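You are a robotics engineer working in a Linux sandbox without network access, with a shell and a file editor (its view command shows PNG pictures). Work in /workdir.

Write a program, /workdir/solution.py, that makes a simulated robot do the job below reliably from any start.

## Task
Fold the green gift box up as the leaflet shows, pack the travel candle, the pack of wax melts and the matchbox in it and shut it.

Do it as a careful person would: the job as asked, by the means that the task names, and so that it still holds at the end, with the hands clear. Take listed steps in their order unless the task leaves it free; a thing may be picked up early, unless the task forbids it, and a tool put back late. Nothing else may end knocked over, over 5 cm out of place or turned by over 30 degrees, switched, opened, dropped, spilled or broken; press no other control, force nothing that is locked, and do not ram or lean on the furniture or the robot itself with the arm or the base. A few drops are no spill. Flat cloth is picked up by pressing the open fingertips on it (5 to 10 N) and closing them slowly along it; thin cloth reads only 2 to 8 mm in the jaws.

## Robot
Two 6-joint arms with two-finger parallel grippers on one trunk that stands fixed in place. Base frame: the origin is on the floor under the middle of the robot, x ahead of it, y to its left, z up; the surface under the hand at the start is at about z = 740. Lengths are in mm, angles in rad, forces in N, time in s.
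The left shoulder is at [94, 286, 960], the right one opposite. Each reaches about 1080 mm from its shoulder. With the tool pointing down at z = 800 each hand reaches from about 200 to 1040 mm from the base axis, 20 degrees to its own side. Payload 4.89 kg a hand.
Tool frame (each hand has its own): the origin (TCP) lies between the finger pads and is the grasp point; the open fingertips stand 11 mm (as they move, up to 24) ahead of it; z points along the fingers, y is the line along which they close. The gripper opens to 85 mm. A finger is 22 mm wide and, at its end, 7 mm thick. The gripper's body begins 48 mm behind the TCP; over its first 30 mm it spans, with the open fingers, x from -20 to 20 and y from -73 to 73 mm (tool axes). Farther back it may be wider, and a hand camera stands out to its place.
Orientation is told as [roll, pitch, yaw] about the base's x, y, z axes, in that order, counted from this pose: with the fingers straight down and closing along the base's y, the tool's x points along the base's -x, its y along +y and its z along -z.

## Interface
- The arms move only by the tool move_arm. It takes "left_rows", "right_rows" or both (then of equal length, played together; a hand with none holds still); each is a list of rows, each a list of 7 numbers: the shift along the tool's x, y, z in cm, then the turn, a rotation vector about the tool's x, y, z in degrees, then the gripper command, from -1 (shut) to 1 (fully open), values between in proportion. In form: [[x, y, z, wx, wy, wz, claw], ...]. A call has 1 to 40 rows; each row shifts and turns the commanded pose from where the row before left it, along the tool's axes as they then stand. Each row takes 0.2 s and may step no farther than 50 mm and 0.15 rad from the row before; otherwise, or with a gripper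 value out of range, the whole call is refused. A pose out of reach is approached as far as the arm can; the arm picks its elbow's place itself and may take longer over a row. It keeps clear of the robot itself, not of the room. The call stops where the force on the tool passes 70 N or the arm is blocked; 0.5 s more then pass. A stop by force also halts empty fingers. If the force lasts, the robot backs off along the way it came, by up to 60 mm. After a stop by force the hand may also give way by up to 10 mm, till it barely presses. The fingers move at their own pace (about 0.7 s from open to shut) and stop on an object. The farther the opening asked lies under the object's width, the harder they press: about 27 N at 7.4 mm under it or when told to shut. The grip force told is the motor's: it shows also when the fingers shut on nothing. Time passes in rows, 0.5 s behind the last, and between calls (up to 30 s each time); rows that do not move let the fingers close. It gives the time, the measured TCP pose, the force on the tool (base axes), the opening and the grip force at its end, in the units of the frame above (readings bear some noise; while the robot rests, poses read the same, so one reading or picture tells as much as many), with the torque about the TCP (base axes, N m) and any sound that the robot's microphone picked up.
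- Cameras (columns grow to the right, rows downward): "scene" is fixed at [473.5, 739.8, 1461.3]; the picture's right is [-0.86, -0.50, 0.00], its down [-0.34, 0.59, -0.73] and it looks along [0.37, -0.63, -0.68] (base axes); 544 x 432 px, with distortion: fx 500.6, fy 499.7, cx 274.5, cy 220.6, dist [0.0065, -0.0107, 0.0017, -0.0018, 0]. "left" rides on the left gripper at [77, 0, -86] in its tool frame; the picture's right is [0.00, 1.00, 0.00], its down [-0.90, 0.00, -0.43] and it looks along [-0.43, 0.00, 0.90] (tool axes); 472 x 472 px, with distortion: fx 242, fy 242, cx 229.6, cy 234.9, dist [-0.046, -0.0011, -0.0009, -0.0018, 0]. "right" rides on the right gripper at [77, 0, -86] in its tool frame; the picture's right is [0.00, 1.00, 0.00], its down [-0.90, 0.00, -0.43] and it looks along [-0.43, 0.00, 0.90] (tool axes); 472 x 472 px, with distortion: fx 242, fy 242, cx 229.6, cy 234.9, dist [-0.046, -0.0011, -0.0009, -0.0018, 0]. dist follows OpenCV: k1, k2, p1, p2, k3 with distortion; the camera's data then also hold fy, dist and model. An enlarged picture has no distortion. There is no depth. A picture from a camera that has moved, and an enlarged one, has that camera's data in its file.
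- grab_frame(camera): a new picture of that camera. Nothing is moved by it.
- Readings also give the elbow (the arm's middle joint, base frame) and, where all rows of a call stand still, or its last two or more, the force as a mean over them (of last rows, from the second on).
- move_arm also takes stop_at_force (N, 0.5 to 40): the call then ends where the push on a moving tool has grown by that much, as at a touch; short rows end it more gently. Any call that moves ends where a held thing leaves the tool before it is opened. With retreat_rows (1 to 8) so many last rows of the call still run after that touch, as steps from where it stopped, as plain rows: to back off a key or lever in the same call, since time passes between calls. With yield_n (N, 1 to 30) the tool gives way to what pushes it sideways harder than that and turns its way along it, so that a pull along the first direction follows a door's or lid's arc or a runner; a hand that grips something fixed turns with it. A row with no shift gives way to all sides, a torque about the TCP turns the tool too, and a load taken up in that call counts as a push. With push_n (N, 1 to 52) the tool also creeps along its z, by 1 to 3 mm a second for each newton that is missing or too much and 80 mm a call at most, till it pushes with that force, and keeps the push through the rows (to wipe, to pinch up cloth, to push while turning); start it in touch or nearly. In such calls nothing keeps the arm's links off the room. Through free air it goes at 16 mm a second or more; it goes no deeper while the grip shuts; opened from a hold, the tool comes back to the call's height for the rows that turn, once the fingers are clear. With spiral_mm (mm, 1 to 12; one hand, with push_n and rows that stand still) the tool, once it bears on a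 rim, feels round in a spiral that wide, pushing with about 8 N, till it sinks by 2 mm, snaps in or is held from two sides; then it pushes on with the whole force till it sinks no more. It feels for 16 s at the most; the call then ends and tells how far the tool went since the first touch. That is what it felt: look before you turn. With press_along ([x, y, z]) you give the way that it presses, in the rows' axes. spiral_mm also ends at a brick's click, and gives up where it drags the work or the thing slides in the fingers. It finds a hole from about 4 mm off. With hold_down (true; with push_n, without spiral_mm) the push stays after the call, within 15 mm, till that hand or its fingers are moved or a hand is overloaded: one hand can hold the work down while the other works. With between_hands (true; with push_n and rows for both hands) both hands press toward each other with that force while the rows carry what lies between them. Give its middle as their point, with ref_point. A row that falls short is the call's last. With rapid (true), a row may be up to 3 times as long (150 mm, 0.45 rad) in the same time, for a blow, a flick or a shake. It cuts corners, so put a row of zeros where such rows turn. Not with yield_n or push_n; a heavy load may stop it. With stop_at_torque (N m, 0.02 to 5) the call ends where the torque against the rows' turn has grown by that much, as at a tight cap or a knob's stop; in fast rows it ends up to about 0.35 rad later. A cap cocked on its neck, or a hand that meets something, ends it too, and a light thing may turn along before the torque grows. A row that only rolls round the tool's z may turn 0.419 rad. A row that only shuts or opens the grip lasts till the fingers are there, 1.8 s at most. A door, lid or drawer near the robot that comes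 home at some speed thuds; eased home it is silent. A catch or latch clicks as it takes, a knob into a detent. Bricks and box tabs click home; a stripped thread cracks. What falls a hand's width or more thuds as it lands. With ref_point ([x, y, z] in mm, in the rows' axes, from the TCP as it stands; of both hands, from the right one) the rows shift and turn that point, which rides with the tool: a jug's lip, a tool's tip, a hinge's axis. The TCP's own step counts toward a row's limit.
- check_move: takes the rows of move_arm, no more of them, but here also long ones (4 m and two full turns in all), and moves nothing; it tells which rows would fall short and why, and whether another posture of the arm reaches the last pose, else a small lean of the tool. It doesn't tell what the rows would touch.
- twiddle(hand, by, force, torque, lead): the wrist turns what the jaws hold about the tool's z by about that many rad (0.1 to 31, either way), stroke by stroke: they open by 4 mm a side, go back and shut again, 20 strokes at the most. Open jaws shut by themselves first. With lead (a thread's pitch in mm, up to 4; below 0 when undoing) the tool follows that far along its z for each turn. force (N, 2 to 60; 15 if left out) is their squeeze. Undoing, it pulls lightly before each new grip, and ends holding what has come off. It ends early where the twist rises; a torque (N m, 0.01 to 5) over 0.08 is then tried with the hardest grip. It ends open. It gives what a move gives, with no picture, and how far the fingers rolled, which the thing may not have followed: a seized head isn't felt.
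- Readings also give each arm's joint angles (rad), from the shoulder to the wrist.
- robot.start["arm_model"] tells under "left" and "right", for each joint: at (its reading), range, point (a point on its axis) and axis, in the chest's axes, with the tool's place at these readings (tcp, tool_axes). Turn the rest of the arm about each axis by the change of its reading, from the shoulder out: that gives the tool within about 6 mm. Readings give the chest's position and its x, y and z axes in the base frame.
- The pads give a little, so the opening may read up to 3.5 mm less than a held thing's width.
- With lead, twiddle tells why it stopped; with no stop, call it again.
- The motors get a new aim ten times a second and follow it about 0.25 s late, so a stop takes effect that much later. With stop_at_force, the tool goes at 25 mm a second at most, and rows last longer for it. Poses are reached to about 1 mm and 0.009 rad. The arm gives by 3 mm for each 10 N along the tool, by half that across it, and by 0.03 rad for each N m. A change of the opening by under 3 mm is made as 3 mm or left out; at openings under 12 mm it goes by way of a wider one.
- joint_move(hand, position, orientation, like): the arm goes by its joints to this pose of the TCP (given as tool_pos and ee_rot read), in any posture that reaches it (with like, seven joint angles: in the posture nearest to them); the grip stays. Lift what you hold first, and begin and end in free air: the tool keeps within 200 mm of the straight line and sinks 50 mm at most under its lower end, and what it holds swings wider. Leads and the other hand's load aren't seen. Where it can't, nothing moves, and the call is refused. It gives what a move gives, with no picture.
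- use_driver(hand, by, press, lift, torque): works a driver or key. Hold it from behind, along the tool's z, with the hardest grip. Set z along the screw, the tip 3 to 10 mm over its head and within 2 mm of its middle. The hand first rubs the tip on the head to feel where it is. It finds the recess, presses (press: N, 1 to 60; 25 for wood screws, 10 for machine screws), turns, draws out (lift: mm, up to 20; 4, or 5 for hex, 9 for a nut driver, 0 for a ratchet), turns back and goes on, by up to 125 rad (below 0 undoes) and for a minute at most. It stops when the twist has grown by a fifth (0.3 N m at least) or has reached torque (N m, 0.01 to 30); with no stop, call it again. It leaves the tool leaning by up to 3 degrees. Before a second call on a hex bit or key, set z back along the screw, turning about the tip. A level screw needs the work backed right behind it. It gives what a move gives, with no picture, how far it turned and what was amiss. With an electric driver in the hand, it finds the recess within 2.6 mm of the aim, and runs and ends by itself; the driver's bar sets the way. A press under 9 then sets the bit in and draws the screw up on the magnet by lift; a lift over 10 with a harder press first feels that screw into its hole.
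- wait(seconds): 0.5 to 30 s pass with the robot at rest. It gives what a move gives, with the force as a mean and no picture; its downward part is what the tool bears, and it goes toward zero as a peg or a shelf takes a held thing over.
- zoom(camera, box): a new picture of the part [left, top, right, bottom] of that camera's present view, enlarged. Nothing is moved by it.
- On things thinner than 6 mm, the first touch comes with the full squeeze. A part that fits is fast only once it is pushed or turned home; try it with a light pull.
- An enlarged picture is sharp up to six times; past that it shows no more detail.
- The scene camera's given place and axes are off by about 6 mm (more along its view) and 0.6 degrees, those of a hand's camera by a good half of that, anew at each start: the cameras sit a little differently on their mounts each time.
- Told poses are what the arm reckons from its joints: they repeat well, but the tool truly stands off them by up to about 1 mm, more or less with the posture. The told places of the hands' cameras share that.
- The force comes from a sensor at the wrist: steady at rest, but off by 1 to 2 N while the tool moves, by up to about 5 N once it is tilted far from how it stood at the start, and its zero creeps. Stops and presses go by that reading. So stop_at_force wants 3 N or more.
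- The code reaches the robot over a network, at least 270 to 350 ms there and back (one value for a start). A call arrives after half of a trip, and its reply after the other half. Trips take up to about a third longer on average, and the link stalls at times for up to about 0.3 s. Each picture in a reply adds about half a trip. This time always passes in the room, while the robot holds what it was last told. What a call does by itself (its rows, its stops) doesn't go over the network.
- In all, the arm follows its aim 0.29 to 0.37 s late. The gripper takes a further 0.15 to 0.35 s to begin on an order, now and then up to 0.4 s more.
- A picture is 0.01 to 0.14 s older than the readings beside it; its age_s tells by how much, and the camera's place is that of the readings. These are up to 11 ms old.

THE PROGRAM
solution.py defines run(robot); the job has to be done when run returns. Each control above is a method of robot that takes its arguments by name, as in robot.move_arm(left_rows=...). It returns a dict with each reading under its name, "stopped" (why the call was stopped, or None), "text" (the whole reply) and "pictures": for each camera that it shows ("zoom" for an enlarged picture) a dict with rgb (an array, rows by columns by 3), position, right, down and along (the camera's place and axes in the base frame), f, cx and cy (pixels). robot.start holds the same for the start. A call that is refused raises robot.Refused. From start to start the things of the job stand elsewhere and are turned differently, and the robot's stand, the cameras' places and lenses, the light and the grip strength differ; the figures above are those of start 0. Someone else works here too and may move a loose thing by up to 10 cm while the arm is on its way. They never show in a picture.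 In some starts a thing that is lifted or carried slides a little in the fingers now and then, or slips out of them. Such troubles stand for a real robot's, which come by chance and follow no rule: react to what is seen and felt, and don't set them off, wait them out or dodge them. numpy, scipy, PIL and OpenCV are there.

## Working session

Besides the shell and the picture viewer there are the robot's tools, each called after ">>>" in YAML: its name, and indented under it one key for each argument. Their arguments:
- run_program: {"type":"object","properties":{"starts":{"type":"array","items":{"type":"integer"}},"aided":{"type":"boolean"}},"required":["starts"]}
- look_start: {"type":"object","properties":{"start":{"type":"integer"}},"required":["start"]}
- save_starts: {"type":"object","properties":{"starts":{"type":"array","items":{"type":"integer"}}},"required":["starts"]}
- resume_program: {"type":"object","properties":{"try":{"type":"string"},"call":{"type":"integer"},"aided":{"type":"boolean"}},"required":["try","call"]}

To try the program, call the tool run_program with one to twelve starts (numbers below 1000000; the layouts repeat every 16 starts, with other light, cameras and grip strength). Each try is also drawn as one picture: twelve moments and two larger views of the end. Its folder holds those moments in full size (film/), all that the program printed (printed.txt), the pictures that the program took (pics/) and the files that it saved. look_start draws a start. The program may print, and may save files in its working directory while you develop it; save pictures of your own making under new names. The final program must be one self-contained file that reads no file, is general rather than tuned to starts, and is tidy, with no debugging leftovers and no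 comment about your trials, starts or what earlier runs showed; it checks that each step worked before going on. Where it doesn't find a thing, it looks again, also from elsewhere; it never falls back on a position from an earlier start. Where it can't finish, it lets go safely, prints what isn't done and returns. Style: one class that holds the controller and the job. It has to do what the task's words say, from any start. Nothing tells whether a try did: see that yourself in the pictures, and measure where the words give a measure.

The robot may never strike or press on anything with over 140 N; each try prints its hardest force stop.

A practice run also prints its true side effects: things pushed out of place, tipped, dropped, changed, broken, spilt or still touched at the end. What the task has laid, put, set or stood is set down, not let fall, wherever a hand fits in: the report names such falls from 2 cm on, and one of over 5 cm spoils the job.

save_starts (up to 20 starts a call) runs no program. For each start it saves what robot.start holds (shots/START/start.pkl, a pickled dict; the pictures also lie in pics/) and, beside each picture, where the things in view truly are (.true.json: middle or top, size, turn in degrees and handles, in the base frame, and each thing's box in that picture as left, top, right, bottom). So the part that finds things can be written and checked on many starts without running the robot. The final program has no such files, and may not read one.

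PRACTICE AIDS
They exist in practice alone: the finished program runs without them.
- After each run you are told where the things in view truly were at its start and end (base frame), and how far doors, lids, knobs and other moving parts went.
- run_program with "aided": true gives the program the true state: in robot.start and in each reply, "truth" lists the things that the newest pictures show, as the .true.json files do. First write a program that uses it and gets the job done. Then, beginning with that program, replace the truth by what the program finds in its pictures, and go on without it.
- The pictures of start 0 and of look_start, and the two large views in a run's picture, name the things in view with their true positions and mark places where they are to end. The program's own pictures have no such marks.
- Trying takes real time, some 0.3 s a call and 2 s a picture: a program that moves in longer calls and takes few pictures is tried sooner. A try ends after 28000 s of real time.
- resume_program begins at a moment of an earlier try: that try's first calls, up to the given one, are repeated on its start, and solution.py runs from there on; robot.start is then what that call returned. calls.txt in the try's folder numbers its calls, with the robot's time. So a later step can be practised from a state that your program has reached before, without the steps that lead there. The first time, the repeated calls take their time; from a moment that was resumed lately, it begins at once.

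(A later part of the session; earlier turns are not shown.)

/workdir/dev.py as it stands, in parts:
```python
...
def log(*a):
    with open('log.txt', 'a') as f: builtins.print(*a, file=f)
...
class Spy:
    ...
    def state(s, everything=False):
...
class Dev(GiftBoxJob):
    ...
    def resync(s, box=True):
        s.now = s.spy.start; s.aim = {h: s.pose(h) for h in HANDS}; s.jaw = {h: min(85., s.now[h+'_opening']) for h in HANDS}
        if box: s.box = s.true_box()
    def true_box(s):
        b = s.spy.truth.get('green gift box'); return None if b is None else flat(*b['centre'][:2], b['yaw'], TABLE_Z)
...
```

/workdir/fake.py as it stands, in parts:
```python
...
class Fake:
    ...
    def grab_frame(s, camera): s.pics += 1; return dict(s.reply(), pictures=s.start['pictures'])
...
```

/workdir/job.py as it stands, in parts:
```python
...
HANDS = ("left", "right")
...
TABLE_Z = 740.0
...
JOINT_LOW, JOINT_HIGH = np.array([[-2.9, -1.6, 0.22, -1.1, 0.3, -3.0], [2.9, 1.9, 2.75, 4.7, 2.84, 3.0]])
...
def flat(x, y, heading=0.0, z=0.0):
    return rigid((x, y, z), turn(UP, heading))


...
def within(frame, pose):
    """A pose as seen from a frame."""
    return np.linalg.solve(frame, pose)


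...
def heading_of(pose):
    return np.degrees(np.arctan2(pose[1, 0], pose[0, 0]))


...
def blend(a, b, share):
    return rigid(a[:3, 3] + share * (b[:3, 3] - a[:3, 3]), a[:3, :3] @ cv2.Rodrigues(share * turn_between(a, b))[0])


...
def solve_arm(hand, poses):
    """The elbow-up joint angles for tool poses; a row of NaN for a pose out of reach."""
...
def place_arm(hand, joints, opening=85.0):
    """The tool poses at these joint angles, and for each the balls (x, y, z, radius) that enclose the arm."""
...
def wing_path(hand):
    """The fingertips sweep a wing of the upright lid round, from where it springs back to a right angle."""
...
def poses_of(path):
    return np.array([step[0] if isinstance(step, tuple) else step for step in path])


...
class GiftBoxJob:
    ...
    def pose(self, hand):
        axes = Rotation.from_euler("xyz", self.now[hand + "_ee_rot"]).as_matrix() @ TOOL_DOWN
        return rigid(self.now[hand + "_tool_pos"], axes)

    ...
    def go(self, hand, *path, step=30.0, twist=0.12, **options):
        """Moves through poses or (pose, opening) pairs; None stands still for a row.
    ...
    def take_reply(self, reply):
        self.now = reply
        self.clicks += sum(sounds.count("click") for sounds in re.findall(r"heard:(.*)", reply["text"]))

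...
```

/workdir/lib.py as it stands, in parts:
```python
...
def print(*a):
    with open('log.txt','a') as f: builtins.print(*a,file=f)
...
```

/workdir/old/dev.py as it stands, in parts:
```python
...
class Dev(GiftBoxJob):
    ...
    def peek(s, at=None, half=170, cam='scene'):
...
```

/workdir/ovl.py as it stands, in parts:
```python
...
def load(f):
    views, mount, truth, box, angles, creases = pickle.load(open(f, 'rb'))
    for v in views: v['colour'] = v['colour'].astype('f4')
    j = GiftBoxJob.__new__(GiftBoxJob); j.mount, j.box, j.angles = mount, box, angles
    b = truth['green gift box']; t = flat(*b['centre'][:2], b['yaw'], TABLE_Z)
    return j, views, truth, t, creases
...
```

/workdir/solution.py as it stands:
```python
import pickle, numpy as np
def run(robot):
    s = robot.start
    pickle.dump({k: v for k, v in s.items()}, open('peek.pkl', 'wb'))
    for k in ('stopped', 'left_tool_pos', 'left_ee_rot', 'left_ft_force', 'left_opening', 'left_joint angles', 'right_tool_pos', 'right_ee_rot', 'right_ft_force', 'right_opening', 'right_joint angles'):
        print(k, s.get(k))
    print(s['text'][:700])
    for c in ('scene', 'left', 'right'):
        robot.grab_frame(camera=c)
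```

>>> resume_program:
  try: "064_start504"
  call: 186

```text
start 504: the program ran to its end; ended at 531 s after 3 calls; force stops 1, the hardest at 70 N; side effects: gift box right side is still touched; gift box right inner is still touched; picture: runs/065_start504/film.png
truly, at the start (base frame, mm): green gift box middle [754.0, 198.0, 741.0], turned -150.0 degrees; travel candle middle [1022.0, 209.0, 753.0], turned -24.0 degrees; green gift box inside top [756.0, 195.0, 742.0], turned -150.0 degrees; pack of wax melts middle [800.0, -167.0, 749.0], turned -13.0 degrees; matchbox middle [623.0, -9.0, 748.0], turned 17.0 degrees; green gift box front wall middle [712.0, 270.0, 741.0], turned to 0.0 degrees (shut 90.0, open 0.0); green gift box right front ear middle [616.0, 213.0, 741.0], turned to -0.0 degrees (shut 90.0, open 0.0); green gift box left front ear middle [809.0, 325.0, 741.0], turned to -0.0 degrees (shut 90.0, open 0.0); green gift box right outer wall middle [649.0, 138.0, 741.0], turned to -0.0 degrees (shut 90.0, open 0.0); green gift box right wall top middle [621.0, 121.0, 741.0], turned to 0.0 degrees (shut 90.0, open 0.0); green gift box left outer wall middle [858.0, 259.0, 741.0], turned to -0.0 degrees (shut 90.0, open 0.0); green gift box right inner wall middle [594.0, 105.0, 741.0], turned to 0.0 degrees (shut 90.0, open 0.0); green gift box left wall top middle [886.0, 275.0, 741.0], turned to 0.0 degrees (shut 90.0, open 0.0); green gift box right lid wing middle [747.0, 1.0, 741.0], turned to 0.0 degrees (shut 90.0, open 0.0); green gift box left inner wall middle [914.0, 291.0, 741.0], turned to 0.0 degrees (shut 90.0, open 0.0); green gift box back wall middle [796.0, 126.0, 741.0], turned to -0.0 degrees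 (shut 90.0, open 0.0)
truly, at the end (base frame, mm): green gift box middle [719.0, 164.0, 742.0], turned -78.0 degrees; travel candle middle [987.0, 411.0, 753.0], turned -24.0 degrees; green gift box inside top [723.0, 165.0, 743.0], turned -78.0 degrees; pack of wax melts middle [800.0, -167.0, 749.0], turned -13.0 degrees; green gift box right front ear middle [705.0, 71.0, 771.0], turned to 89.5 degrees (shut 90.0, open 0.0); green gift box right wall top middle [736.0, 77.0, 802.0], turned to 89.5 degrees (shut 90.0, open 0.0); green gift box right inner wall middle [736.0, 80.0, 773.0], turned to 91.0 degrees (shut 90.0, open 0.0); green gift box right outer wall middle [737.0, 75.0, 772.0], turned to 89.6 degrees (shut 90.0, open 0.0); green gift box right back ear middle [767.0, 84.0, 772.0], turned to 89.5 degrees (shut 90.0, open 0.0); green gift box front wall middle [664.0, 153.0, 771.0], turned to 85.8 degrees (shut 90.0, open 0.0); green gift box right lid wing middle [796.0, 73.0, 857.0], turned to 0.3 degrees (shut 90.0, open 0.0); green gift box back wall middle [772.0, 175.0, 773.0], turned to 87.5 degrees (shut 90.0, open 0.0); green gift box lid middle [775.0, 176.0, 856.0], turned to -0.6 degrees (shut 90.0, open 0.0); green gift box left lid wing middle [753.0, 279.0, 857.0], turned to 0.1 degrees (shut 90.0, open 0.0); green gift box left front ear middle [669.0, 243.0, 771.0], turned to 92.3 degrees (shut 90.0, open 0.0); green gift box left back ear middle [731.0, 257.0, 772.0], turned to 90.1 degrees (shut 90.0, open 0.0)
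truly, parts that move: green gift box front wall turns from 90 (shut) to 0 (open) degrees: 0 at the start, -16.3 to 142.1 on the way, 85.8 at the end; green gift box right front ear turns from 90 (shut) to 0 (open) degrees: -0 at the start, -5 to 155.6 on the way, 89.5 at the end; green gift box left front ear turns from 90 (shut) to 0 (open) degrees: -0 at the start, -1.3 to 154.8 on the way, 92.3 at the end; green gift box right outer wall turns from 90 (shut) to 0 (open) degrees: -0 at the start, -0.5 to 90.5 on the way, 89.6 at the end; green gift box right wall top turns from 90 (shut) to 0 (open) degrees: 0 at the start, 0 to 102.8 on the way, 89.5 at the end; green gift box left outer wall turns from 90 (shut) to 0 (open) degrees: -0 at the start, -0.3 to 0.6 on the way, 0.2 at the end; green gift box right inner wall turns from 90 (shut) to 0 (open) degrees: 0 at the start, 0 to 94.3 on the way, 91 at the end; green gift box left wall top turns from 90 (shut) to 0 (open) degrees: 0 at the start, 0 to 0 on the way, 0 at the end
stopped stopped in row 11 (right hand): the force on the tool passed its limit at 70 N (the readings are from after the stop); the commanded pose is now the measured one
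left_tool_pos [640.1, 316.0, 964.5]
left_ee_rot [0.0, 0.0, -0.178]
left_ft_force [0.3, 0.3, 0.0]
left_opening 29.9
left_joint angles [-0.052, 0.279, 0.0, 1.717, 1.997, 1.571, -0.23]
right_tool_pos [718.5, 73.9, 788.1]
right_ee_rot [0.002, -0.377, 0.206]
right_ft_force [-0.5, -1.5, 1.1]
right_opening 6.5
right_joint angles [0.513, 0.899, 0.0, 1.353, 2.615, 1.681, 0.286]
clock: 529.2
left_tool_pos: [640.1, 316.0, 964.5]
left_ee_rot: [0.0, 0.0, -0.178]
left_ft_force: [0.3, 0.3, 0.0]
left_moment: [-0.04, 0.03, 0.0]
left_opening: 29.9
left_grasp_force: 0.0
left_joint angles: [-0.052, 0.279, 0.0, 1.717, 1.997, 1.571, -0.23]
left_elbow: [177.0, 418.9, 1368.9]
right_tool_pos: [718.5, 73.9, 788.1]
right_ee_rot: [0.002, -0.377, 0.206]
right_ft_force: [-0.5, -1.5, 1.1]
right_moment: [0.15, 0.02, 0.1]
right_opening: 6.5
right_grasp_force: 38.1
right_joint angles: [0.513, 0.899, 0.0, 1.353, 2.615, 1.681, 0.286]
right_elbow: [347.1, -251.0, 1224.0]
right joints allow a turn about the tool's z of: [2.618, -3.316]
chest position: [0.0, -0.2, 959.9]
chest axes: [[1.0, 0.0,
```

```bash
cd /workdir && cp job.py solution.py && ls runs/065_start504 runs/065_start504/pics && python3 -c "
from PIL import Image
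import glob
fs=sorted(glob.glob('runs/065_start504/pics/*.png'))[-3:]
im=Image.new('RGB',(1500,480))
x=0
for f in fs:
    i=Image.open(f); im.paste(i,(x,0)); x+=i.width
im.save('/tmp/a.png')
"; cat > /tmp/t.py <<'EOF'
import pickle,sys
sys.path.insert(0,'/workdir')
from job import *
np.set_printoptions(precision=0,suppress=True,linewidth=200)
s=pickle.load(open('/workdir/runs/065_start504/peek.pkl','rb'))
J={h:np.delete(s[h+'_joint angles'],2) for h in HANDS}
A={h:place_arm(h,J[h],s[h+'_opening'])[1][0] for h in HANDS}
d=np.linalg.norm(A['left'][:,None,:3]-A['right'][None,:,:3],axis=2)-A['left'][:,None,3]-A['right'][None,:,3]
for k in np.argsort(d.ravel())[:8]:
    i,j=np.unravel_index(k,d.shape); print(i,j,round(d[i,j]),A['left'][i],A['right'][j])
EOF
python3 /tmp/t.py; sed -n 200,330p parts/a_head.py
```

```text
runs/065_start504:
calls.txt
film
film.png
peek.pkl
pics
printed.txt
solution.py

runs/065_start504/pics:
227_scene.json
227_scene.png
228_left.json
228_left.png
229_right.json
229_right.png
34 23 142 [ 632.  267. 1031.   25.] [ 631.   55. 1013.   45.]
34 25 144 [ 632.  267. 1031.   25.] [ 632.   56. 1011.   43.]
34 24 147 [ 632.  267. 1031.   25.] [ 619.   53. 1044.   43.]
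34 26 147 [ 632.  267. 1031.   25.] [644.  58. 979.  43.]
34 27 156 [ 632.  267. 1031.   25.] [657.  61. 946.  43.]
34 28 170 [ 632.  267. 1031.   25.] [670.  64. 914.  43.]
38 34 175 [637. 298. 952.  13.] [684. 118. 850.  25.]
35 23 175 [ 638.  300. 1031.   25.] [ 631.   55. 1013.   45.]
def outline_of(name):
    return np.array([(x, y, CARD / 2) for x, y in PANELS[name][3]])


def edge_points(name, spacing):
    """Points along a panel's outline, and the outline's direction at each."""
    points, ways, corners = [], [], outline_of(name)
    for a, b in zip(corners, np.roll(corners, -1, 0)):
        count = max(1, round(np.linalg.norm(b - a) / spacing))
        points += [a + (b - a) * (k + 0.5) / count for k in range(count)]
        ways += [unit(b - a)] * count
    return np.array(points), np.array(ways)


def face_points(name):
    """Points all over a panel."""
    edge = edge_points(name, 12)[0]
    return np.vstack([edge.mean(0) + share * (edge - edge.mean(0)) for share in (1.0, 0.7, 0.35)])


EDGES = {name: edge_points(name, 5) for name in PANELS}
FACES = {name: face_points(name) for name in PANELS}


def card_points(angles):
    return np.vstack([carry(folded(name, angles), points) for name, points in FACES.items()])


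def top_points(name):
    """Points all over a thing's top, in the frame of its middle."""
    points = grid(np.linspace(-0.5, 0.5, 11), np.linspace(-0.5, 0.5, 11), 0.5).reshape(-1, 3)
    if name == CANDLE:
        points[:, :2] *= 0.5 / np.maximum(0.5, np.hypot(*points[:, :2].T))[:, None]
    return points * THINGS[name]["size"]


def solve_arm(hand, poses):
    """The elbow-up joint angles for tool poses; a row of NaN for a pose out of reach."""
    poses = np.reshape(poses, (-1, 4, 4)) * vec(1, -SIDE[hand], 1, 1)[:, None]
    x, z = poses[:, :3, 0], poses[:, :3, 2]
    wrist = poses[:, :3, 3] - HAND * z - ARM_BASE
    with np.errstate(invalid="ignore"):
        bearing = np.arctan2(wrist[:, 1], wrist[:, 0]) + np.arcsin(WRIST_INSET / np.hypot(wrist[:, 0], wrist[:, 1]))
        out = np.outer(np.cos(bearing), X) + np.outer(np.sin(bearing), Y)
        across = np.cross(UP, out)
        neck = unit(np.cross(z, across))
        far, high = dot(wrist - NECK * neck, out), (wrist - NECK * neck)[:, 2]
        elbow = np.arccos((far ** 2 + high ** 2 - UPPER_ARM ** 2 - FOREARM ** 2) / (2 * UPPER_ARM * FOREARM))
        shoulder = np.arctan2(far, high) - np.arctan2(FOREARM * np.sin(elbow), UPPER_ARM + FOREARM * np.cos(elbow))
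        joints = np.column_stack([-bearing, shoulder, elbow, shoulder + elbow + np.arctan2(neck[:, 2], dot(neck, out)),
                                  np.arccos(-dot(z, across)), np.arctan2(dot(np.cross(neck, x), z), -dot(neck, x))])
    joints[~((joints > JOINT_LOW) & (joints < JOINT_HIGH)).all(1)] = np.nan
    return joints


def place_arm(hand, joints, opening=85.0):
    """The tool poses at these joint angles, and for each the balls (x, y, z, radius) that enclose the arm."""
    bearing, shoulder, elbow, pitch, tilt, roll = np.reshape(joints, (-1, 6)).T[:, :, None]
    out = np.cos(bearing) * X - np.sin(bearing) * Y
    across = np.cross(UP, out)
    start = ARM_BASE - SHOULDER_INSET * across
    bend = start + UPPER_ARM * (np.sin(shoulder) * out + np.cos(shoulder) * UP)
    inner_bend = bend + (SHOULDER_INSET - FOREARM_INSET) * across
    end = inner_bend + FOREARM * (np.sin(shoulder + elbow) * out + np.cos(shoulder + elbow) * UP)
    nape = end - (WRIST_INSET - FOREARM_INSET) * across
    neck = np.cos(pitch - shoulder - elbow) * out + np.sin(pitch - shoulder - elbow) * UP
    z = np.sin(tilt) * np.cross(across, neck) - np.cos(tilt) * across
    x = np.sin(roll) * np.cross(z, neck) - np.cos(roll) * neck
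    y, tcp = np.cross(z, x), nape + NECK * neck + HAND * z
    links = [(start, bend, 62, 6), (bend - 20 * across, inner_bend, 62, 3), (inner_bend, end, 48, 8),
             (end + 15 * across, nape, 45, 4), (nape - 20 * neck, nape + NECK * neck, 45, 3),
             (tcp - 275 * z, tcp - 100 * z, 43, 6), (tcp - 35 * x - 102 * z, tcp + 78 * x - 100 * z, 24, 4),
             (tcp - 50 * y - 66 * z, tcp + 50 * y - 66 * z, 25, 4)]
    for way in (-1, 1):
        tip = tcp + way * (opening / 2 + 3) * y + (tip_ahead(opening) - 10) * z
        links.append((tip, tip + way * 7 * y - 42 * z, 13, 3))
    mirror = vec(1, -SIDE[hand], 1)
    balls = np.concatenate([np.dstack([np.linspace(a, b, count, axis=1) * mirror, np.full((len(a), count), radius)])
                            for a, b, radius, count in links], axis=1)
    poses = np.tile(np.eye(4), (len(tcp), 1, 1))
    poses[:, :3] = np.stack([x * mirror, np.cross(z * mirror, x * mirror), z * mirror, tcp * mirror], axis=2)
    return poses, balls


def swept(hand, poses):
    """The balls that enclose the arm at any of these tool poses."""
    balls = place_arm(hand, solve_arm(hand, poses))[1].reshape(-1, 4)
    return balls[~np.isnan(balls[:, 0])]


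def as_balls(points, radius):
    return np.c_[points, np.full(len(points), radius)]


def room_between(balls, others):
    """For each posture of an arm, the least distance to any of the other balls."""
    others = np.reshape(others, (-1, 4))
    apart = np.linalg.norm(balls[:, :, None, :3] - others[:, :3], axis=3) - balls[:, :, None, 3] - others[:, 3]
    return apart.min(axis=(1, 2))


def reachable(hand, poses):
    return not np.isnan(solve_arm(hand, poses)).any()


def camera_pose(picture):
    return rigid(picture["position"], np.column_stack([picture[axis] for axis in ("right", "down", "along")]))


def is_card(colour):
    return (colour[..., 0] < -0.17) & (colour[..., 1] < -0.08)


def is_wood(colour):
    red, blue, value = np.moveaxis(colour, -1, 0)
    return (red > 0) & (red < 0.6) & (blue < -0.25) & (value > 30) & (red - blue > np.interp(value, [80, 180], [0.6, 0.42]))


def is_thing(name, colour, shade):
    """The melts are purple, the matchbox is red, and the candle tin has a white label on top. In the shade all is
    darker and warmer."""
    red, blue, value = np.moveaxis(colour, -1, 0)
    if name == MELTS:
        return (red > 0.08) & (blue > 0.18 - shade) & (value > 40 - 50 * shade)
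    if name == MATCHBOX:
        return (red > 0.58 + shade / 2) & (blue > -0.5 - shade) & (red + blue > 0.3) & (value > 50 - 80 * shade)
    return (red > -0.09) & (red < 0.17 + shade) & (blue > -0.27 - shade) & (blue < 0.11) & (value > 105 - 250 * shade)


def grid(xs, ys, z=0.0):
    return np.dstack([*np.meshgrid(xs, ys), np.full((len(ys), len(xs)), z)])
```

View /tmp/a.png

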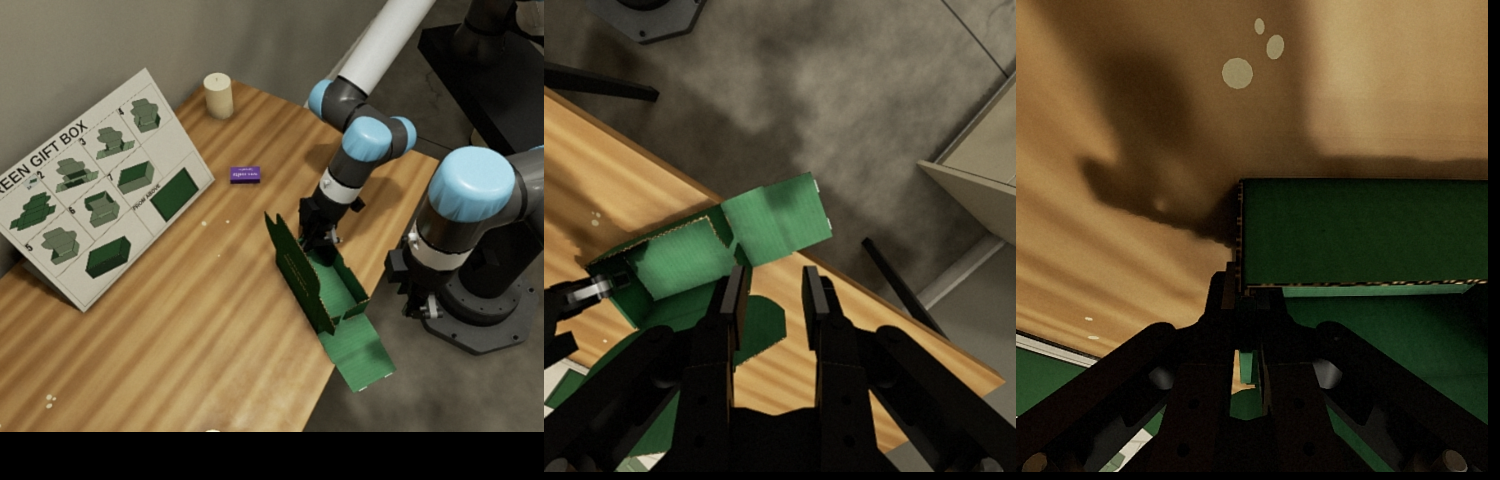

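```bash
cd /workdir && grep -n "slide_to" runs/063_start408/log.txt runs/053_start*/log.txt | grep -v "^runs/053_start30[0-9]" | head -20; cat dev.py | head -120; python3 - <<'EOF'
import pickle,sys
sys.path.insert(0,'/workdir')
from job import *
np.set_printoptions(precision=1,suppress=True,linewidth=200)
d,n,T=pickle.load(open('runs/063_start408/mark_4.pkl','rb'))
print(d['table'][:2,3],heading_of(d['table']),d['ends'])
for k,p in d['places'].items():
    w=within(d['table'],p); print(k,p[:2,3],round(heading_of(p)),w[:2,3],round(heading_of(w)))
EOF
```

```text
runs/063_start408/log.txt:43:[85] slide_to<raise_walls R box@594,190,741,-97,0
runs/063_start408/log.txt:49:[97] slide_to<raise_walls R B=88 F=2 box@764,169,795,-106,88
runs/063_start408/log.txt:71:[144] slide_to<fold_side_walls L box@730,179,741,-135,0
runs/063_start408/log.txt:91:[184] slide_to<fold_side_walls R box@708,157,741,-76,0
runs/063_start408/log.txt:107:[209] slide_to<fold_side_walls R box@697,168,741,-100,0
runs/053_start220/log.txt:28:[66] slide_to<raise_walls R box@581,9,742,-89,2
runs/053_start220/log.txt:34:[78] slide_to<raise_walls R B=99 F=-9 box@710,11,794,-90,99
runs/053_start220/log.txt:54:[121] slide_to<fold_side_walls L box@683,41,741,-90,0
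runs/053_start220/log.txt:75:[163] slide_to<fold_side_walls R box@684,40,741,-90,0
runs/053_start310/log.txt:20:[52] slide_to<raise_walls L box@622,226,741,-106,1
runs/053_start310/log.txt:27:[64] slide_to<raise_walls L B=86 F=4 box@782,227,795,-89,86
runs/053_start310/log.txt:47:[107] slide_to<fold_side_walls R box@744,136,741,-65,0
runs/053_start310/log.txt:66:[147] slide_to<fold_side_walls L box@741,135,741,-90,0
runs/053_start310/log.txt:82:[173] slide_to<fold_side_walls L box@745,136,741,-90,0
import builtins, pickle, sys, os, glob, time, traceback
from job import *
np.set_printoptions(precision=1, suppress=True, linewidth=200)
def log(*a):
    with open('log.txt', 'a') as f: builtins.print(*a, file=f)
SHORT={'front wall':'F','back wall':'B','lid':'LID','tuck flap':'TUCK'}
MINE={'front':'F','back':'B','lid':'LID','tuck':'TUCK'}
for s in ('left','right'):
    for n,m,k in (('front ear','front ear','fe'),('back ear','back ear','be'),('outer wall','outer','o'),('wall top','rim','t'),('inner wall','inner','i'),('lid wing','wing','w')):
        SHORT[f'{s} {n}']=MINE[f'{s} {m}']=s[0].upper()+k
class Spy:
    """wraps the robot: logs calls, keeps the truth"""
    def __init__(s, robot):
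        s._r = robot; s.Refused = robot.Refused; s.start = dict(robot.start); s.truth = {}; s.n = 0; s.shown = {}; s.take(robot.start)
    def take(s, r):
        s.fresh = set()
        for t in r.get('truth') or []:
            n = t['name'].replace('green gift box ', ''); n = SHORT.get(n, n); s.truth[n] = t; s.fresh.add(n)
    def state(s, everything=False):
        out = []
        for n in sorted(s.fresh):
            t = s.truth[n]
            if 'now' in t:
                if abs(t['now']-s.shown.get(n, 0)) > 2.5 or (everything and abs(t['now']) > 1): out.append(f"{n}={t['now']:.0f}"); s.shown[n] = t['now']
            elif 'centre' in t:
                v = np.array([*t['centre'], t['yaw'], t.get('tilt', 0)])
                if np.abs(v-s.shown.get(n, 1e9)).max() > 2.5: out.append(f"{n.split()[-1] if n in THINGS or 'box' in n else n}@"+','.join(f'{x:.0f}' for x in v)); s.shown[n] = v
        return ' '.join(out)
    def __getattr__(s, name):
        f = getattr(s._r, name)
        def call(**kw):
            r = f(**kw); s.n += 1; s.take(r)
            fr = sys._getframe(1); names = []
            while fr and len(names) < 14: names.append(fr.f_code.co_name); fr = fr.f_back
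            who = [n for n in names if n not in ('send', 'follow', 'go', 'call', '<lambda>', '<dictcomp>', '<listcomp>', '<genexpr>', '<module>', 'run', 'g')][:2]
            msg = f"[{s.n}] {'<'.join(who)}"; note = ''
            for h in HANDS:
                if h+'_rows' in kw:
                    F = np.array(r[h+'_ft_force']); msg += f' {h[0].upper()}'
                    if np.linalg.norm(F) > 7: note += f' F={F}'
                    if (r[h+'_grasp_force'] > 3 and r[h+'_opening'] > .2 and 'set_jaw' in who) or 'set_down' in who: note += f" o={r[h+'_opening']}/{r[h+'_grasp_force']:.0f}N"
            if r.get('stopped'): note += ' STOP '+r['stopped'][8:62]
            extra = [l for l in r['text'].split('\n') if l and not l.startswith(('left_', 'right_', 'clock', 'chest', 'left joints', 'right joints', 'stopped', 'stops so'))]
            if extra and name in ('move_arm', 'wait'): note += ' !'+' / '.join(extra)[:140]
            st = s.state()
            if st or note: log(msg+note, st)
            return r
        return call
class Dev(GiftBoxJob):
    def __init__(s, robot, resume=None, until=None, cheat=False):
        spy = Spy(robot); s.first_step = 0; s.until = until
        if resume:
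            t, k = resume.split(':')
            d, spy.n, spy.truth = pickle.load(open(glob.glob(f'/workdir/runs/{t}*/mark_{k}.pkl')[0], 'rb')); s.__dict__.update(d); s.robot = spy; s.first_step = int(k); s.until = until
        else: super().__init__(spy)
        s.spy = spy; s.cheat = cheat
    def steps(s):
        def wrapped(k, what, f):
            def g():
                d = {a: v for a, v in s.__dict__.items() if a not in ('robot', 'spy')}
                pickle.dump((d, s.spy.n, s.spy.truth), open(f'mark_{k}.pkl', 'wb')); log(f'=== {k} {what}: call {s.spy.n} t={s.now["clock"]:.0f}')
                try: f()
                except BaseException as e: log('FAIL', repr(e), [f'{x.name}:{x.lineno}' for x in traceback.extract_tb(e.__traceback__)][-6:]); raise
            return what, g
        return [wrapped(k, *x) for k, x in enumerate(super().steps())][s.first_step:s.until]
    def resync(s, box=True):
        s.now = s.spy.start; s.aim = {h: s.pose(h) for h in HANDS}; s.jaw = {h: min(85., s.now[h+'_opening']) for h in HANDS}
        if box: s.box = s.true_box()
    def true_box(s):
        b = s.spy.truth.get('green gift box'); return None if b is None else flat(*b['centre'][:2], b['yaw'], TABLE_Z)
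    def plan(s):
        super().plan(); W = lambda p: '(%.0f,%.0f,%.0f)' % (*within(s.table, p)[:2, 3], heading_of(within(s.table, p)))
        log(f'table {heading_of(s.table):.1f} d={s.table[:2,3]@s.table[:2,1]:.0f} ends {s.ends} clutter {s.clutter.n} blank {W(s.box)} '+' '.join(map(W,s.places.values())), s.holder, s.closer, s.swing)
    def keep(s, tag, views, *more):
        pickle.dump(([{k: v.astype('f2') if k == 'colour' else v for k, v in w.items()} for w in views if w], dict(s.mount), s.spy.truth, *more), open(f'v_{s.spy.n}_{tag}.pkl', 'wb'))
    def search_box(s, views, creases):
        s.keep('box', views, s.box, dict(s.angles), creases); return super().search_box(views, creases)
    def find_clutter(s, views):
        s.keep('survey', views, s.table, s.ends, s.box, s.things); return super().find_clutter(views)
    def fit_box(s, views, box, angles, creases, cameras):
        b, a, q = super().fit_box(views, box, angles, creases, cameras); T = s.spy.truth; t = s.true_box()
        err = '' if t is None else 'err %.1f,%.1f,%.1f' % (*within(t, b)[:2, 3], heading_of(within(t, b)))
        log(f'   fit[{s.spy.n}] {len(views)}v q={q:.2f} {err}', *(f"{MINE[c]} {a[c]:.0f}/{T.get(MINE[c], {}).get('now', np.nan) if MINE[c] in s.spy.fresh else np.nan:.0f}" for c in creases))
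        if s.cheat and t is not None and not cameras:
            return t, {**a, **{c: T[MINE[c]]['now'] for c in creases if MINE[c] in T}}, 1
        return b, a, q
    def spot_things(s, names, views, near=None):
        s.keep('thing', views, list(names), near, s.table, s.ends); ok = super().spot_things(names, views, near); T = s.spy.truth
        log(f'   spot[{s.spy.n}]', ok, *(f"{n.split()[-1]} {(s.things[n][:2,3]-T[n]['centre'][:2]).round(1)}"+('' if n == CANDLE else f" {wrap(2*(heading_of(s.things[n])-T[n]['yaw']))/2:.0f}") for n in names if n in s.things and n in T))
        return ok
    def take(s, name, hand, grip, width):
        s.grip = grip; s.dev = np.zeros(3); return super().take(name, hand, grip, width)
    def send(s, h, goals, options):
        r = super().send(h, goals, options)
        if s.load[h] in s.spy.fresh:
            t = s.spy.truth[s.load[h]]; want = s.pose(h) @ np.linalg.inv(s.grip); e = carry(np.linalg.inv(want), t['centre'])
            if np.abs(e-s.dev).max() > 3.5 or t.get('tilt', 0) > 6: log(f'    in hand {e} tilt {t.get("tilt",0)}'); s.dev = e
        e = s.pose(h)[:3, 3]-s.aim[h][:3, 3]; a = np.degrees(np.linalg.norm(turn_between(s.pose(h), s.aim[h])))
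        if 'push_n' not in options and (np.linalg.norm(e) > 7 or a > 2): log(f'    {h} off by {e} {a:.1f}deg')
        return r
[942.1 536.1] -135.24282003535734 [-317.6  898.8]
edge [674.4 234.7] -135 [402.4  25.6] 0
tipping [592.5 189.5] -98 [492.4  -0. ] 38
ears [730.3 178.3] -105 [402.4 105. ] 30
first wall [730.3 178.3] -135 [402.4 105. ] 0
second wall [709.  157.2] -75 [432.4 105. ] 60
packing [698.4 167.8] -100 [432.4  90. ] 35
closing [698.4 167.8] -100 [432.4  90. ] 35
```

```bash
cd /workdir && ls runs/064_start504 && cat > solution.py <<'EOF'
import sys
sys.path.insert(0, '/workdir')
from dev import *
def run(robot):
    s = Dev(robot, resume='063_start408:4')
    s.resync(False)
    s.take_reply(s.robot.grab_frame(camera='scene')) if False else None
    s.robot.grab_frame(camera='scene'); s.robot.grab_frame(camera='right')
    s.box = s.true_box(); s.busy = {'right'}; s.jaw['right'] = 0
    log('box', s.box[:2, 3], heading_of(s.box), s.spy.state(True))
    for h in HANDS: log(h, s.now[h+'_tool_pos'], s.now[h+'_ee_rot'], s.now[h+'_ft_force'], s.now[h+'_joint angles'], within(s.box, s.pose(h))[:3, 3])
    place = s.places['second wall']; hand = 'right'
    stops = [blend(s.box, place, share) for share in np.linspace(0, 1, 7)]
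    path = [stop @ within(s.box, s.aim[hand]) for stop in stops]
    for p in path[1:]:
        try: s.go(hand, p, step=12, twist=0.06)
        except RuntimeError as e: log(e); break
        s.robot.grab_frame(camera='scene')
        log(s.now['right_ft_force'], s.now['right_moment'], s.now['right_tool_pos'], s.now['right_joint angles'], s.spy.truth['green gift box']['centre'], s.spy.truth['green gift box']['yaw'])
EOF
```

```text
calls.txt
film
film.png
pics
printed.txt
solution.py
```

>>> resume_program:
  try: "064_start504"
  call: 185
  aided: true

```text
start 504: the program ran to its end; ended at 538 s after 14 calls; force stops 0; side effects: gift box right side is still touched; gift box right inner is still touched; picture: runs/066_start504/film.png
truly, at the start (base frame, mm): green gift box middle [754.0, 198.0, 741.0], turned -150.0 degrees; travel candle middle [1022.0, 209.0, 753.0], turned -24.0 degrees; green gift box inside top [756.0, 195.0, 742.0], turned -150.0 degrees; pack of wax melts middle [800.0, -167.0, 749.0], turned -13.0 degrees; matchbox middle [623.0, -9.0, 748.0], turned 17.0 degrees; green gift box front wall middle [712.0, 270.0, 741.0], turned to 0.0 degrees (shut 90.0, open 0.0); green gift box right front ear middle [616.0, 213.0, 741.0], turned to -0.0 degrees (shut 90.0, open 0.0); green gift box left front ear middle [809.0, 325.0, 741.0], turned to -0.0 degrees (shut 90.0, open 0.0); green gift box right outer wall middle [649.0, 138.0, 741.0], turned to -0.0 degrees (shut 90.0, open 0.0); green gift box right wall top middle [621.0, 121.0, 741.0], turned to 0.0 degrees (shut 90.0, open 0.0); green gift box left outer wall middle [858.0, 259.0, 741.0], turned to -0.0 degrees (shut 90.0, open 0.0); green gift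 box right inner wall middle [594.0, 105.0, 741.0], turned to 0.0 degrees (shut 90.0, open 0.0); green gift box left wall top middle [886.0, 275.0, 741.0], turned to 0.0 degrees (shut 90.0, open 0.0); green gift box right lid wing middle [747.0, 1.0, 741.0], turned to 0.0 degrees (shut 90.0, open 0.0); green gift box left inner wall middle [914.0, 291.0, 741.0], turned to 0.0 degrees (shut 90.0, open 0.0); green gift box back wall middle [796.0, 126.0, 741.0], turned to -0.0 degrees (shut 90.0, open 0.0)
truly, at the end (base frame, mm): green gift box middle [709.0, 158.0, 741.0], turned -75.0 degrees; travel candle middle [987.0, 411.0, 753.0], turned -24.0 degrees; green gift box inside top [713.0, 159.0, 742.0], turned -75.0 degrees; pack of wax melts middle [800.0, -167.0, 749.0], turned -13.0 degrees; matchbox middle [549.0, -137.0, 748.0], turned 17.0 degrees; green gift box right front ear middle [701.0, 64.0, 771.0], turned to 89.5 degrees (shut 90.0, open 0.0); green gift box right wall top middle [732.0, 72.0, 801.0], turned to 87.9 degrees (shut 90.0, open 0.0); green gift box right inner wall middle [731.0, 74.0, 772.0], turned to 92.6 degrees (shut 90.0, open 0.0); green gift box right outer wall middle [732.0, 70.0, 771.0], turned to 89.9 degrees (shut 90.0, open 0.0); green gift box right back ear middle [762.0, 80.0, 770.0], turned to 89.5 degrees (shut 90.0, open 0.0); green gift box front wall middle [655.0, 143.0, 771.0], turned to 85.7 degrees (shut 90.0, open 0.0); green gift box right lid wing middle [793.0, 72.0, 854.0], turned to 0.3 degrees (shut 90.0, open 0.0); green gift box back wall middle [762.0, 172.0, 771.0], turned to 87.4 degrees (shut 90.0, open 0.0); green gift box lid middle [766.0, 173.0, 853.0], turned to -0.7 degrees (shut 90.0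, open 0.0); green gift box left lid wing middle [739.0, 274.0, 854.0], turned to 0.1 degrees (shut 90.0, open 0.0); green gift box left front ear middle [655.0, 234.0, 771.0], turned to 92.4 degrees (shut 90.0, open 0.0)
truly, parts that move: green gift box front wall turns from 90 (shut) to 0 (open) degrees: 0 at the start, -16.3 to 142.1 on the way, 85.7 at the end; green gift box right front ear turns from 90 (shut) to 0 (open) degrees: -0 at the start, -5 to 155.6 on the way, 89.5 at the end; green gift box left front ear turns from 90 (shut) to 0 (open) degrees: -0 at the start, -1.3 to 154.8 on the way, 92.4 at the end; green gift box right outer wall turns from 90 (shut) to 0 (open) degrees: -0 at the start, -0.5 to 90.5 on the way, 89.9 at the end; green gift box right wall top turns from 90 (shut) to 0 (open) degrees: 0 at the start, 0 to 102.8 on the way, 87.9 at the end; green gift box left outer wall turns from 90 (shut) to 0 (open) degrees: -0 at the start, -0.3 to 0.6 on the way, 0.2 at the end; green gift box right inner wall turns from 90 (shut) to 0 (open) degrees: 0 at the start, 0 to 94.3 on the way, 92.6 at the end; green gift box left wall top turns from 90 (shut) to 0 (open) degrees: 0 at the start, 0 to 0 on the way, 0 at the end
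```

```bash
cd /workdir && cp job.py solution.py; cat runs/066_start504/log.txt | cut -c1-260; sed -n 66,110p runs/063_start408/log.txt | cut -c1-160
```

```text
[144] _run_code<_run_module_as_main B=87 F=85 Lbe=90 Lfe=92 Rbe=90 Rfe=89 Ri=93 Ro=90 Rt=88 box@719,166,741,-105,0 matchbox@549,-137,748,17,0 melts@800,-167,749,-13,0 candle@987,411,753,-24,0
box [719. 166.] -105.00000000000001 B=87 F=85 Lbe=90 Lfe=92 Rbe=90 Rfe=89 Ri=93 Ro=90 Rt=88
left [640.0, 316.1, 964.5] [0.0, 0.0, -0.178] [0.5, 0.4, -0.4] [-0.052, 0.279, 0.0, 1.719, 1.997, 1.571, -0.23] [-124.5 -115.2  224.5]
right [678.9, 85.2, 788.4] [0.003, -0.379, -0.255] [0.3, -0.3, -0.4] [0.6, 0.888, 0.0, 1.34, 2.489, 1.852, 0.819] [ 88.4 -17.8  48.4]
[146] _run_code<_run_module_as_main R box@718,164,741,-100,0
[0.0, -0.2, 0.8] [0.05, 0.02, 0.03] [684.4, 80.5, 788.2] [0.585, 0.883, 0.0, 1.36, 2.529, 1.826, 0.721] [718.0, 164.0, 741.0] -100.0
[148] _run_code<_run_module_as_main R box@716,163,741,-95,0
[-0.1, -0.5, 0.0] [0.11, -0.08, 0.08] [689.9, 76.4, 788.4] [0.567, 0.88, 0.0, 1.375, 2.564, 1.796, 0.618] [716.0, 163.0, 741.0] -95.0
[150] _run_code<_run_module_as_main R box@715,161,741,-90,0
[0.3, -0.3, 0.7] [0.04, 0.06, 0.02] [696.2, 73.3, 788.2] [0.552, 0.88, 0.0, 1.384, 2.592, 1.765, 0.517] [715.0, 161.0, 741.0] -90.0
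[152] _run_code<_run_module_as_main R !heard: click, click box@712,160,741,-85,0
[-0.1, -0.8, -0.5] [0.12, -0.08, 0.07] [701.6, 70.4, 788.3] [0.534, 0.878, 0.0, 1.393, 2.615, 1.733, 0.419] [712.0, 160.0, 741.0] -85.0
[154] _run_code<_run_module_as_main R box@711,158,741,-80,0
[0.6, -0.8, -0.4] [0.13, 0.05, 0.09] [707.8, 68.1, 788.2] [0.518, 0.88, 0.0, 1.395, 2.632, 1.696, 0.319] [711.0, 158.0, 741.0] -80.0
[156] _run_code<_run_module_as_main R box@709,158,741,-75,0
[-0.4, -0.9, -0.4] [0.14, -0.09, 0.06] [713.7, 68.0, 788.2] [0.503, 0.881, 0.0, 1.391, 2.642, 1.662, 0.223] [709.0, 158.0, 741.0] -75.0
[134] sweep<fold_ears R Rbe=96
[137] sweep<fold_ears R Rfe=155
[139] sweep<fold_ears R Rfe=93
   fit[143] 2v q=0.99 err 0.5,1.6,0.2 B 63/63 Rw 1/nan Rbe 92/96 Rfe 90/93
=== 4 raise the side walls and roll the inner walls in: call 143 t=420
[144] slide_to<fold_side_walls L box@730,179,741,-135,0
[146] raise_side_wall<fold_side_walls L Ro=53 box@702,151,817,-135,55
[148] raise_side_wall<fold_side_walls L Ro=27 box@731,178,741,-135,0
   fit[151] 2v q=1.02 err -0.2,0.3,-0.3 Ro 29/27 B 64/64
[153] raise_side_wall<fold_side_walls R Ro=90
[155] raise_side_wall<fold_side_walls R Ro=49
[157] set_jaw<withdraw L F=85
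   fit[161] 2v q=1.03 err -1.4,0.5,-0.3 B 63/64 F 86/85 Ro 50/49
[164] set_jaw<grip_card L o=2.0/37N Lbe=90
[165] fold_side_walls<_run_code L B=88
[166] roll_inner_wall<fold_side_walls R Ri=13 Ro=90 Rt=74 box@732,181,741,-135,0
[167] roll_inner_wall<fold_side_walls R Rbe=94 Rfe=90 Ri=40 Rt=102
[168] roll_inner_wall<fold_side_walls R Ri=50
[169] roll_inner_wall<fold_side_walls R Ri=58
[170] roll_inner_wall<fold_side_walls R Rbe=91 Ri=63
[171] roll_inner_wall<fold_side_walls R STOP in row 3 (right hand): the held thing left the tool; t Ri=103 Rt=74
[174] roll_inner_wall<fold_side_walls R Rt=76
[175] set_jaw<roll_inner_wall R o=6.5/43N 
[176] set_jaw<withdraw R Ri=98 Rt=82
[180] set_jaw<grip_card R o=6.5/42N 
[184] slide_to<fold_side_walls R box@708,157,741,-76,0
[185] raise_side_wall<fold_side_walls R box@697,197,817,-76,54
[187] raise_side_wall<fold_side_walls R box@708,158,741,-76,0
   fit[190] 2v q=0.93 err -0.3,0.8,0.5 Lo 26/nan B 88/88
[192] raise_side_wall<fold_side_walls L Lo=89
[194] raise_side_wall<fold_side_walls L Lo=49
[196] roll_inner_wall<fold_side_walls L Lbe=94 Li=12 Lo=90 Lt=74
[197] roll_inner_wall<fold_side_walls L Li=45 Lt=98
[198] roll_inner_wall<fold_side_walls L Lfe=90 Li=54
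[199] roll_inner_wall<fold_side_walls L Li=60 Lt=100
[200] roll_inner_wall<fold_side_walls L STOP in row 3 (left hand): the held thing left the tool; th Lbe=90 Li=80 Lt=85
[202] roll_inner_wall<fold_side_walls L Li=88 Lt=82
[203] roll_inner_wall<fold_side_walls L Li=98 Lt=77
[204] roll_inner_wall<fold_side_walls L Li=107 Lt=74
[205] set_jaw<roll_inner_wall L o=6.5/6N 
[206] set_jaw<withdraw L Li=100 Lt=79
[209] slide_to<fold_side_walls R box@697,168,741,-100,0
=== 5 lock the side walls: call 211 t=629
   fit[215] 2v q=0.95 err -0.6,1.4,0.1 LID -3/-1 Lt 90/nan Rt 90/83
[218] press<press_rim L F=[-1.9 -0.3  8.7] !heard: click, click Li=90 Lt=89
```

```bash
cd /workdir && python3 -c "
import pickle
s=pickle.load(open('runs/065_start504/peek.pkl','rb')); print(s['text'][600:])"; grep -h -B1 -A1 "click" runs/0{48,53,57,63}_*/log.txt | grep click | sed 's/^\[[0-9]*\] //' | awk '{print $1}' | sort | uniq -c; grep -h "slide_to.*click" runs/0*/log.txt | cut -c1-200
```

```text
rn about the tool's z of: [2.618, -3.316]
chest position: [0.0, -0.2, 959.9]
chest axes: [[1.0, 0.0, 0.0], [0.0, 1.0, 0.0001], [0.0, -0.0001, 1.0]]
heard: click, click
stops so far: 1, the hardest at 70 N
stopped in row 11 (right hand): the force on the tool passed its limit at 70 N (the readings are from after the stop); the commanded pose is now the measured one
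     64 press<press_rim
      4 raise_side_wall<fold_side_walls
```

```bash
cd /workdir && cat fake.py | head -120; python3 - <<'EOF'
import pickle,sys,glob
sys.path.insert(0,'/workdir')
from job import *
import job
np.set_printoptions(precision=2,suppress=True,linewidth=200)
s=pickle.load(open(glob.glob('shots/*/start.pkl')[0],'rb'))
for j in s['arm_model']['left']['joints'] if isinstance(s['arm_model']['left'],dict) and 'joints' in s['arm_model']['left'] else [s['arm_model']['left']]: print(j)
job.JOINT_LOW[2]=0.0
B=flat(554,-405,-106,TABLE_Z)
print(solve_arm('left',B@poses_of(wing_path('left'))))
for r in ('063_start301','063_start405','063_start430'):
    d,n,T=pickle.load(open(f'runs/{r}/mark_7.pkl','rb'))
    print(r,d['holder'],d['closer'],d['box'][:2,3],heading_of(d['box']))
    for k,p in d['places'].items():
        w=within(d['table'],p); print(' ',k,p[:2,3].round(),round(heading_of(p)),w[:2,3].round(),round(heading_of(w)))
EOF
```

```text
"""kinematic dry run without vision:  python3 fake.py starts..."""
import sys, os, pickle, json, time, traceback
from job import *
np.set_printoptions(precision=1, suppress=True, linewidth=200)
def where(skip=('call', 'send', 'go', '<module>', 'move_arm', 'follow','where')):
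    fr = sys._getframe(1); names = []
    while fr: names.append(f'{fr.f_code.co_name}:{fr.f_lineno}'); fr = fr.f_back
    return [n for n in names if n.split(':')[0] not in skip][:4]
class Fake:
    class Refused(Exception): pass
    def __init__(s, n):
        s.start = pickle.load(open(f'/workdir/shots/{n}/start.pkl', 'rb')); s.T = {}
        for c in ('scene', 'left', 'right'):
            for t in json.load(open(f'/workdir/shots/{n}/pics/000_{c}.true.json'))['things']: s.T[t['name']] = t
        k = GiftBoxJob(s); s.cmd = {h: k.pose(h) for h in HANDS}; s.q = {h: k.joints(h) for h in HANDS}; s.op = dict(k.jaw); s.n = s.t = s.pics = 0
    def reply(s, text=''):
        s.n += 1; s.t += .9
        r = dict(s.start, stopped=None, text=text)
        for h in HANDS:
            r[h+'_tool_pos'] = s.cmd[h][:3, 3].tolist(); r[h+'_ee_rot'] = Rotation.from_matrix(s.cmd[h][:3, :3]@TOOL_DOWN).as_euler('xyz').tolist()
            r[h+'_joint angles'] = np.insert(s.q[h], 2, 0).tolist(); r[h+'_opening'] = s.op[h]; r[h+'_grasp_force'] = 20
        return r
    def move_arm(s, **kw):
        rows = {h: kw[h+'_rows'] for h in HANDS if h+'_rows' in kw}; bad = {}; j = s.job
        for i in range(len(next(iter(rows.values())))):
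            s.t += .2
            for h, R in rows.items():
                r = np.array(R[i]); assert np.linalg.norm(r[:3]) <= 5.0 and np.linalg.norm(r[3:6]) <= 8.59, r
                s.cmd[h] = s.cmd[h]@rigid(r[:3]*10, Rotation.from_rotvec(np.radians(r[3:6])).as_matrix()); s.op[h] = (r[6]+1)*42.5
                q = solve_arm(h, s.cmd[h])[0]
                if np.isnan(q).any(): bad.setdefault(h+' unreachable', (i, s.cmd[h][:3, 3].round(), s.q[h].round(2))); continue
                if np.abs(q-s.q[h]).max() > .6: bad.setdefault(h+' jump', (i, s.q[h].round(1), q.round(1)))
                s.q[h] = q
            B = {h: place_arm(h, s.q[h], s.op[h])[1] for h in HANDS}
            for h in rows:
                c = j.room(B[h][:, :30])[0]
                if c < min(-2, bad.get(h+' room', (9,))[0]): bad[h+' room'] = (round(c), i)
                for name, p in j.things.items():
                    if name not in j.packed and name != j.load[h] and name != getattr(j, 'taking', None):
                        c = room_between(B[h], np.r_[p[:3, 3], 28])[0]
                        if c < min(0, bad.get(h+name, (9,))[0]): bad[h+name] = (round(c), i)
            d = min(room_between(B['left'][:, :34], B['right'][:, :30])[0], room_between(B['left'][:, :30], B['right'][:, :34])[0])
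            if d < min(0, bad.get('arms', (99,))[0]): bad['arms'] = (round(d), i)
        if bad: print('  ', s.n+1, where(), bad)
        r = s.reply('heard: click, click' if 'push_n' in kw else '')
        if 'push_n' in kw:
            for h in rows: s.cmd[h][2, 3] -= 5
        return r
    def wait(s, seconds): s.t += seconds; return s.reply()
    def grab_frame(s, camera): s.pics += 1; return dict(s.reply(), pictures=s.start['pictures'])
    def zoom(s, camera, box): s.pics += 1; return dict(s.reply(), pictures={'zoom': s.start['pictures'][camera]})
class Dry(GiftBoxJob):
    def __init__(s, r):
        super().__init__(r); r.job = s; s.v0 = [GiftBoxJob.view(s, c, p) for c, p in r.start['pictures'].items()]; s.done = set()
    def view(s, c, p=None): return s.v0[0]
    def once(s, k): return k not in s.done and not s.done.add(k)
    def find_table(s, v): return GiftBoxJob.find_table(s, s.v0) if s.once('t') else True
    def find_blank(s, v): t = s.robot.T['green gift box']; return flat(*t['centre'][:2], t['yaw'], TABLE_Z)
    def find_edge(s, v): return True
    def find_clutter(s, v):
        m = s.ends[1]-600; s.clutter = cKDTree([(m+x, y) for x in range(-220, 221, 10) for y in range(450, 640, 10)]+[(m-520, 560), (m+520, 560)])
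    def spot_things(s, names, views, near=None):
        for n in names:
            t = s.robot.T[n]; s.things.setdefault(n, flat(*t['centre'][:2], t['yaw'], TABLE_Z+THINGS[n]['size'][2]/2))
            if near is s.box and near is not None: s.things[n] = s.box@flat(*np.add(THINGS[n]['place'], THINGS[n]['push'] or 0), -90, 12)
        return True
    def search_box(s, v, c): return s.box, s.angles
    def fit_box(s, v, box, angles, c, cams):
        if len(v) < 2: print('   no view', where())
        return box, dict(angles), 1
    def holds(s, *a): return True
    def take(s, name, hand, *a):
        s.taking = name; r = super().take(name, hand, *a); print(f'   take {name.split()[-1]} {hand} lean {np.degrees(np.arccos(-a[0][2,2])):.0f} w{a[1]}', r, end='' if r else '\n'); return r
    def steps(s):
        def wrapped(what, f):
            def g():
                t = time.time(); f(); V and print(f'  {what}: call {s.robot.n} t={s.robot.t:.0f} cpu {time.time()-t:.0f}')
            return what, g
        return [wrapped(*x) for x in super().steps()]
V = '-v' in sys.argv
if __name__ == '__main__':
    for n in [int(a) for a in sys.argv[1:] if a != '-v']:
        f = Fake(n); j = Dry(f); t = time.time(); print('==', n)
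        try:
            for what, step in j.steps(): step()
            j.stand_clear()
        except Exception as e: print('   FAIL', repr(e), [f'{x.name}:{x.lineno}' for x in traceback.extract_tb(e.__traceback__)][-5:])
        print('   end', j.holder, j.closer, f.n, 'calls', f.pics, 'pics', round(f.t), 's; cpu', round(time.time()-t))
{'at': [-0.16493, 0.19234, 0.0, 1.65318, 1.84621, 1.5708, -0.16511], 'range': [[-2.96706, 2.96706], [-1.65806, 1.95477], [0.0, 0.0], [0.03491, 2.86234], [-1.15192, 4.76475], [-2.96706, 2.96706], [-3.05433, 3.05433]], 'point': [[60.0, 420.0, 0.0], [82.7, 283.9, 0.0], [82.7, 283.9, 0.0], [141.3, 426.4, 417.2], [513.5, 488.4, 310.8], [534.3, 363.1, 310.8], [633.0, 379.5, 210.8]], 'axis': [[0.0, 0.0, -1.0], [-0.1642, 0.9864, 0.0], [0.0, 0.0, 0.0], [-0.1642, 0.9864, 0.0], [0.1642, -0.9864, 0.0], [0.9864, 0.1642, 0.0005], [-0.0005, -0.0001, 1.0]], 'slides': [False, False, False, False, False, False, False], 'tcp': [633.1, 379.5, 68.8], 'tool_axes': [[-1.0, 0.0002, -0.0005], [0.0002, 1.0, 0.0001], [0.0005, 0.0001, -1.0]]}
[[ 0.47  1.31  0.3   1.44  0.68 -1.29]
 [  nan   nan   nan   nan   nan   nan]
 [ 0.52  1.37  0.26  1.53  0.67 -1.21]
 [ 0.52  1.28  0.46  1.65  0.67 -1.21]
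 [ 0.52  1.16  0.73  1.93  0.68 -1.2 ]
 [ 0.53  1.09  0.92  2.16  0.7  -1.19]
 [ 0.54  1.04  1.05  2.38  0.73 -1.18]
 [ 0.56  1.01  1.15  2.57  0.77 -1.17]
 [ 0.58  0.99  1.22  2.77  0.84 -1.17]
 [ 0.62  0.99  1.26  2.92  0.91 -1.18]
 [ 0.65  1.    1.28  3.05  0.99 -1.19]
 [ 0.67  1.02  1.27  3.13  1.06 -1.2 ]
 [ 0.69  1.04  1.23  3.11  1.07 -1.19]
 [ 0.7   1.06  1.18  3.08  1.08 -1.18]]
063_start301 right right [ 603.79 -364.48] -100.58947093766666
  edge [ 662. -213.] -135 [-288.   26.] 0
  tipping [ 560. -280.] -82 [-168.    0.] 52
  ears [ 550. -439.] -100 [-48. 105.] 35
  first wall [ 608. -328.] -115 [-168.   68.] 20
  second wall [ 594. -356.] -115 [-138.   78.] 20
  packing [ 604. -364.] -101 [-139.   91.] 34
  closing [ 603. -364.] -100 [-138.   90.] 35
063_start405 right left [692.86 217.05] -90.24500962548446
  edge [611. 278.] -90 [-48.  26.] 0
  tipping [586. 278.] -105 [-48.   0.] -15
  ears [691. 278.] -110 [-48. 105.] -20
  first wall [691. 278.] -110 [-48. 105.] -20
  second wall [691. 218.] -65 [ 12. 105.] 25
  packing [693. 217.] -90 [ 13. 107.] 0
  closing [691. 218.] -90 [ 12. 105.] 0
063_start430 right right [ 568.49 -395.16] -99.63079645042315
  edge [ 671. -202.] -135 [-142.   26.] 0
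  tipping [ 589. -247.] -83 [-52.  -0.] 52
  ears [ 665. -281.] -105 [-82.  78.] 30
  first wall [ 665. -281.] -110 [-82.  78.] 25
  second wall [ 665. -281.] -120 [-82.  78.] 15
  packing [ 569. -394.] -100 [66. 90.] 35
  closing [ 568. -396.] -100 [68. 90.] 35
```

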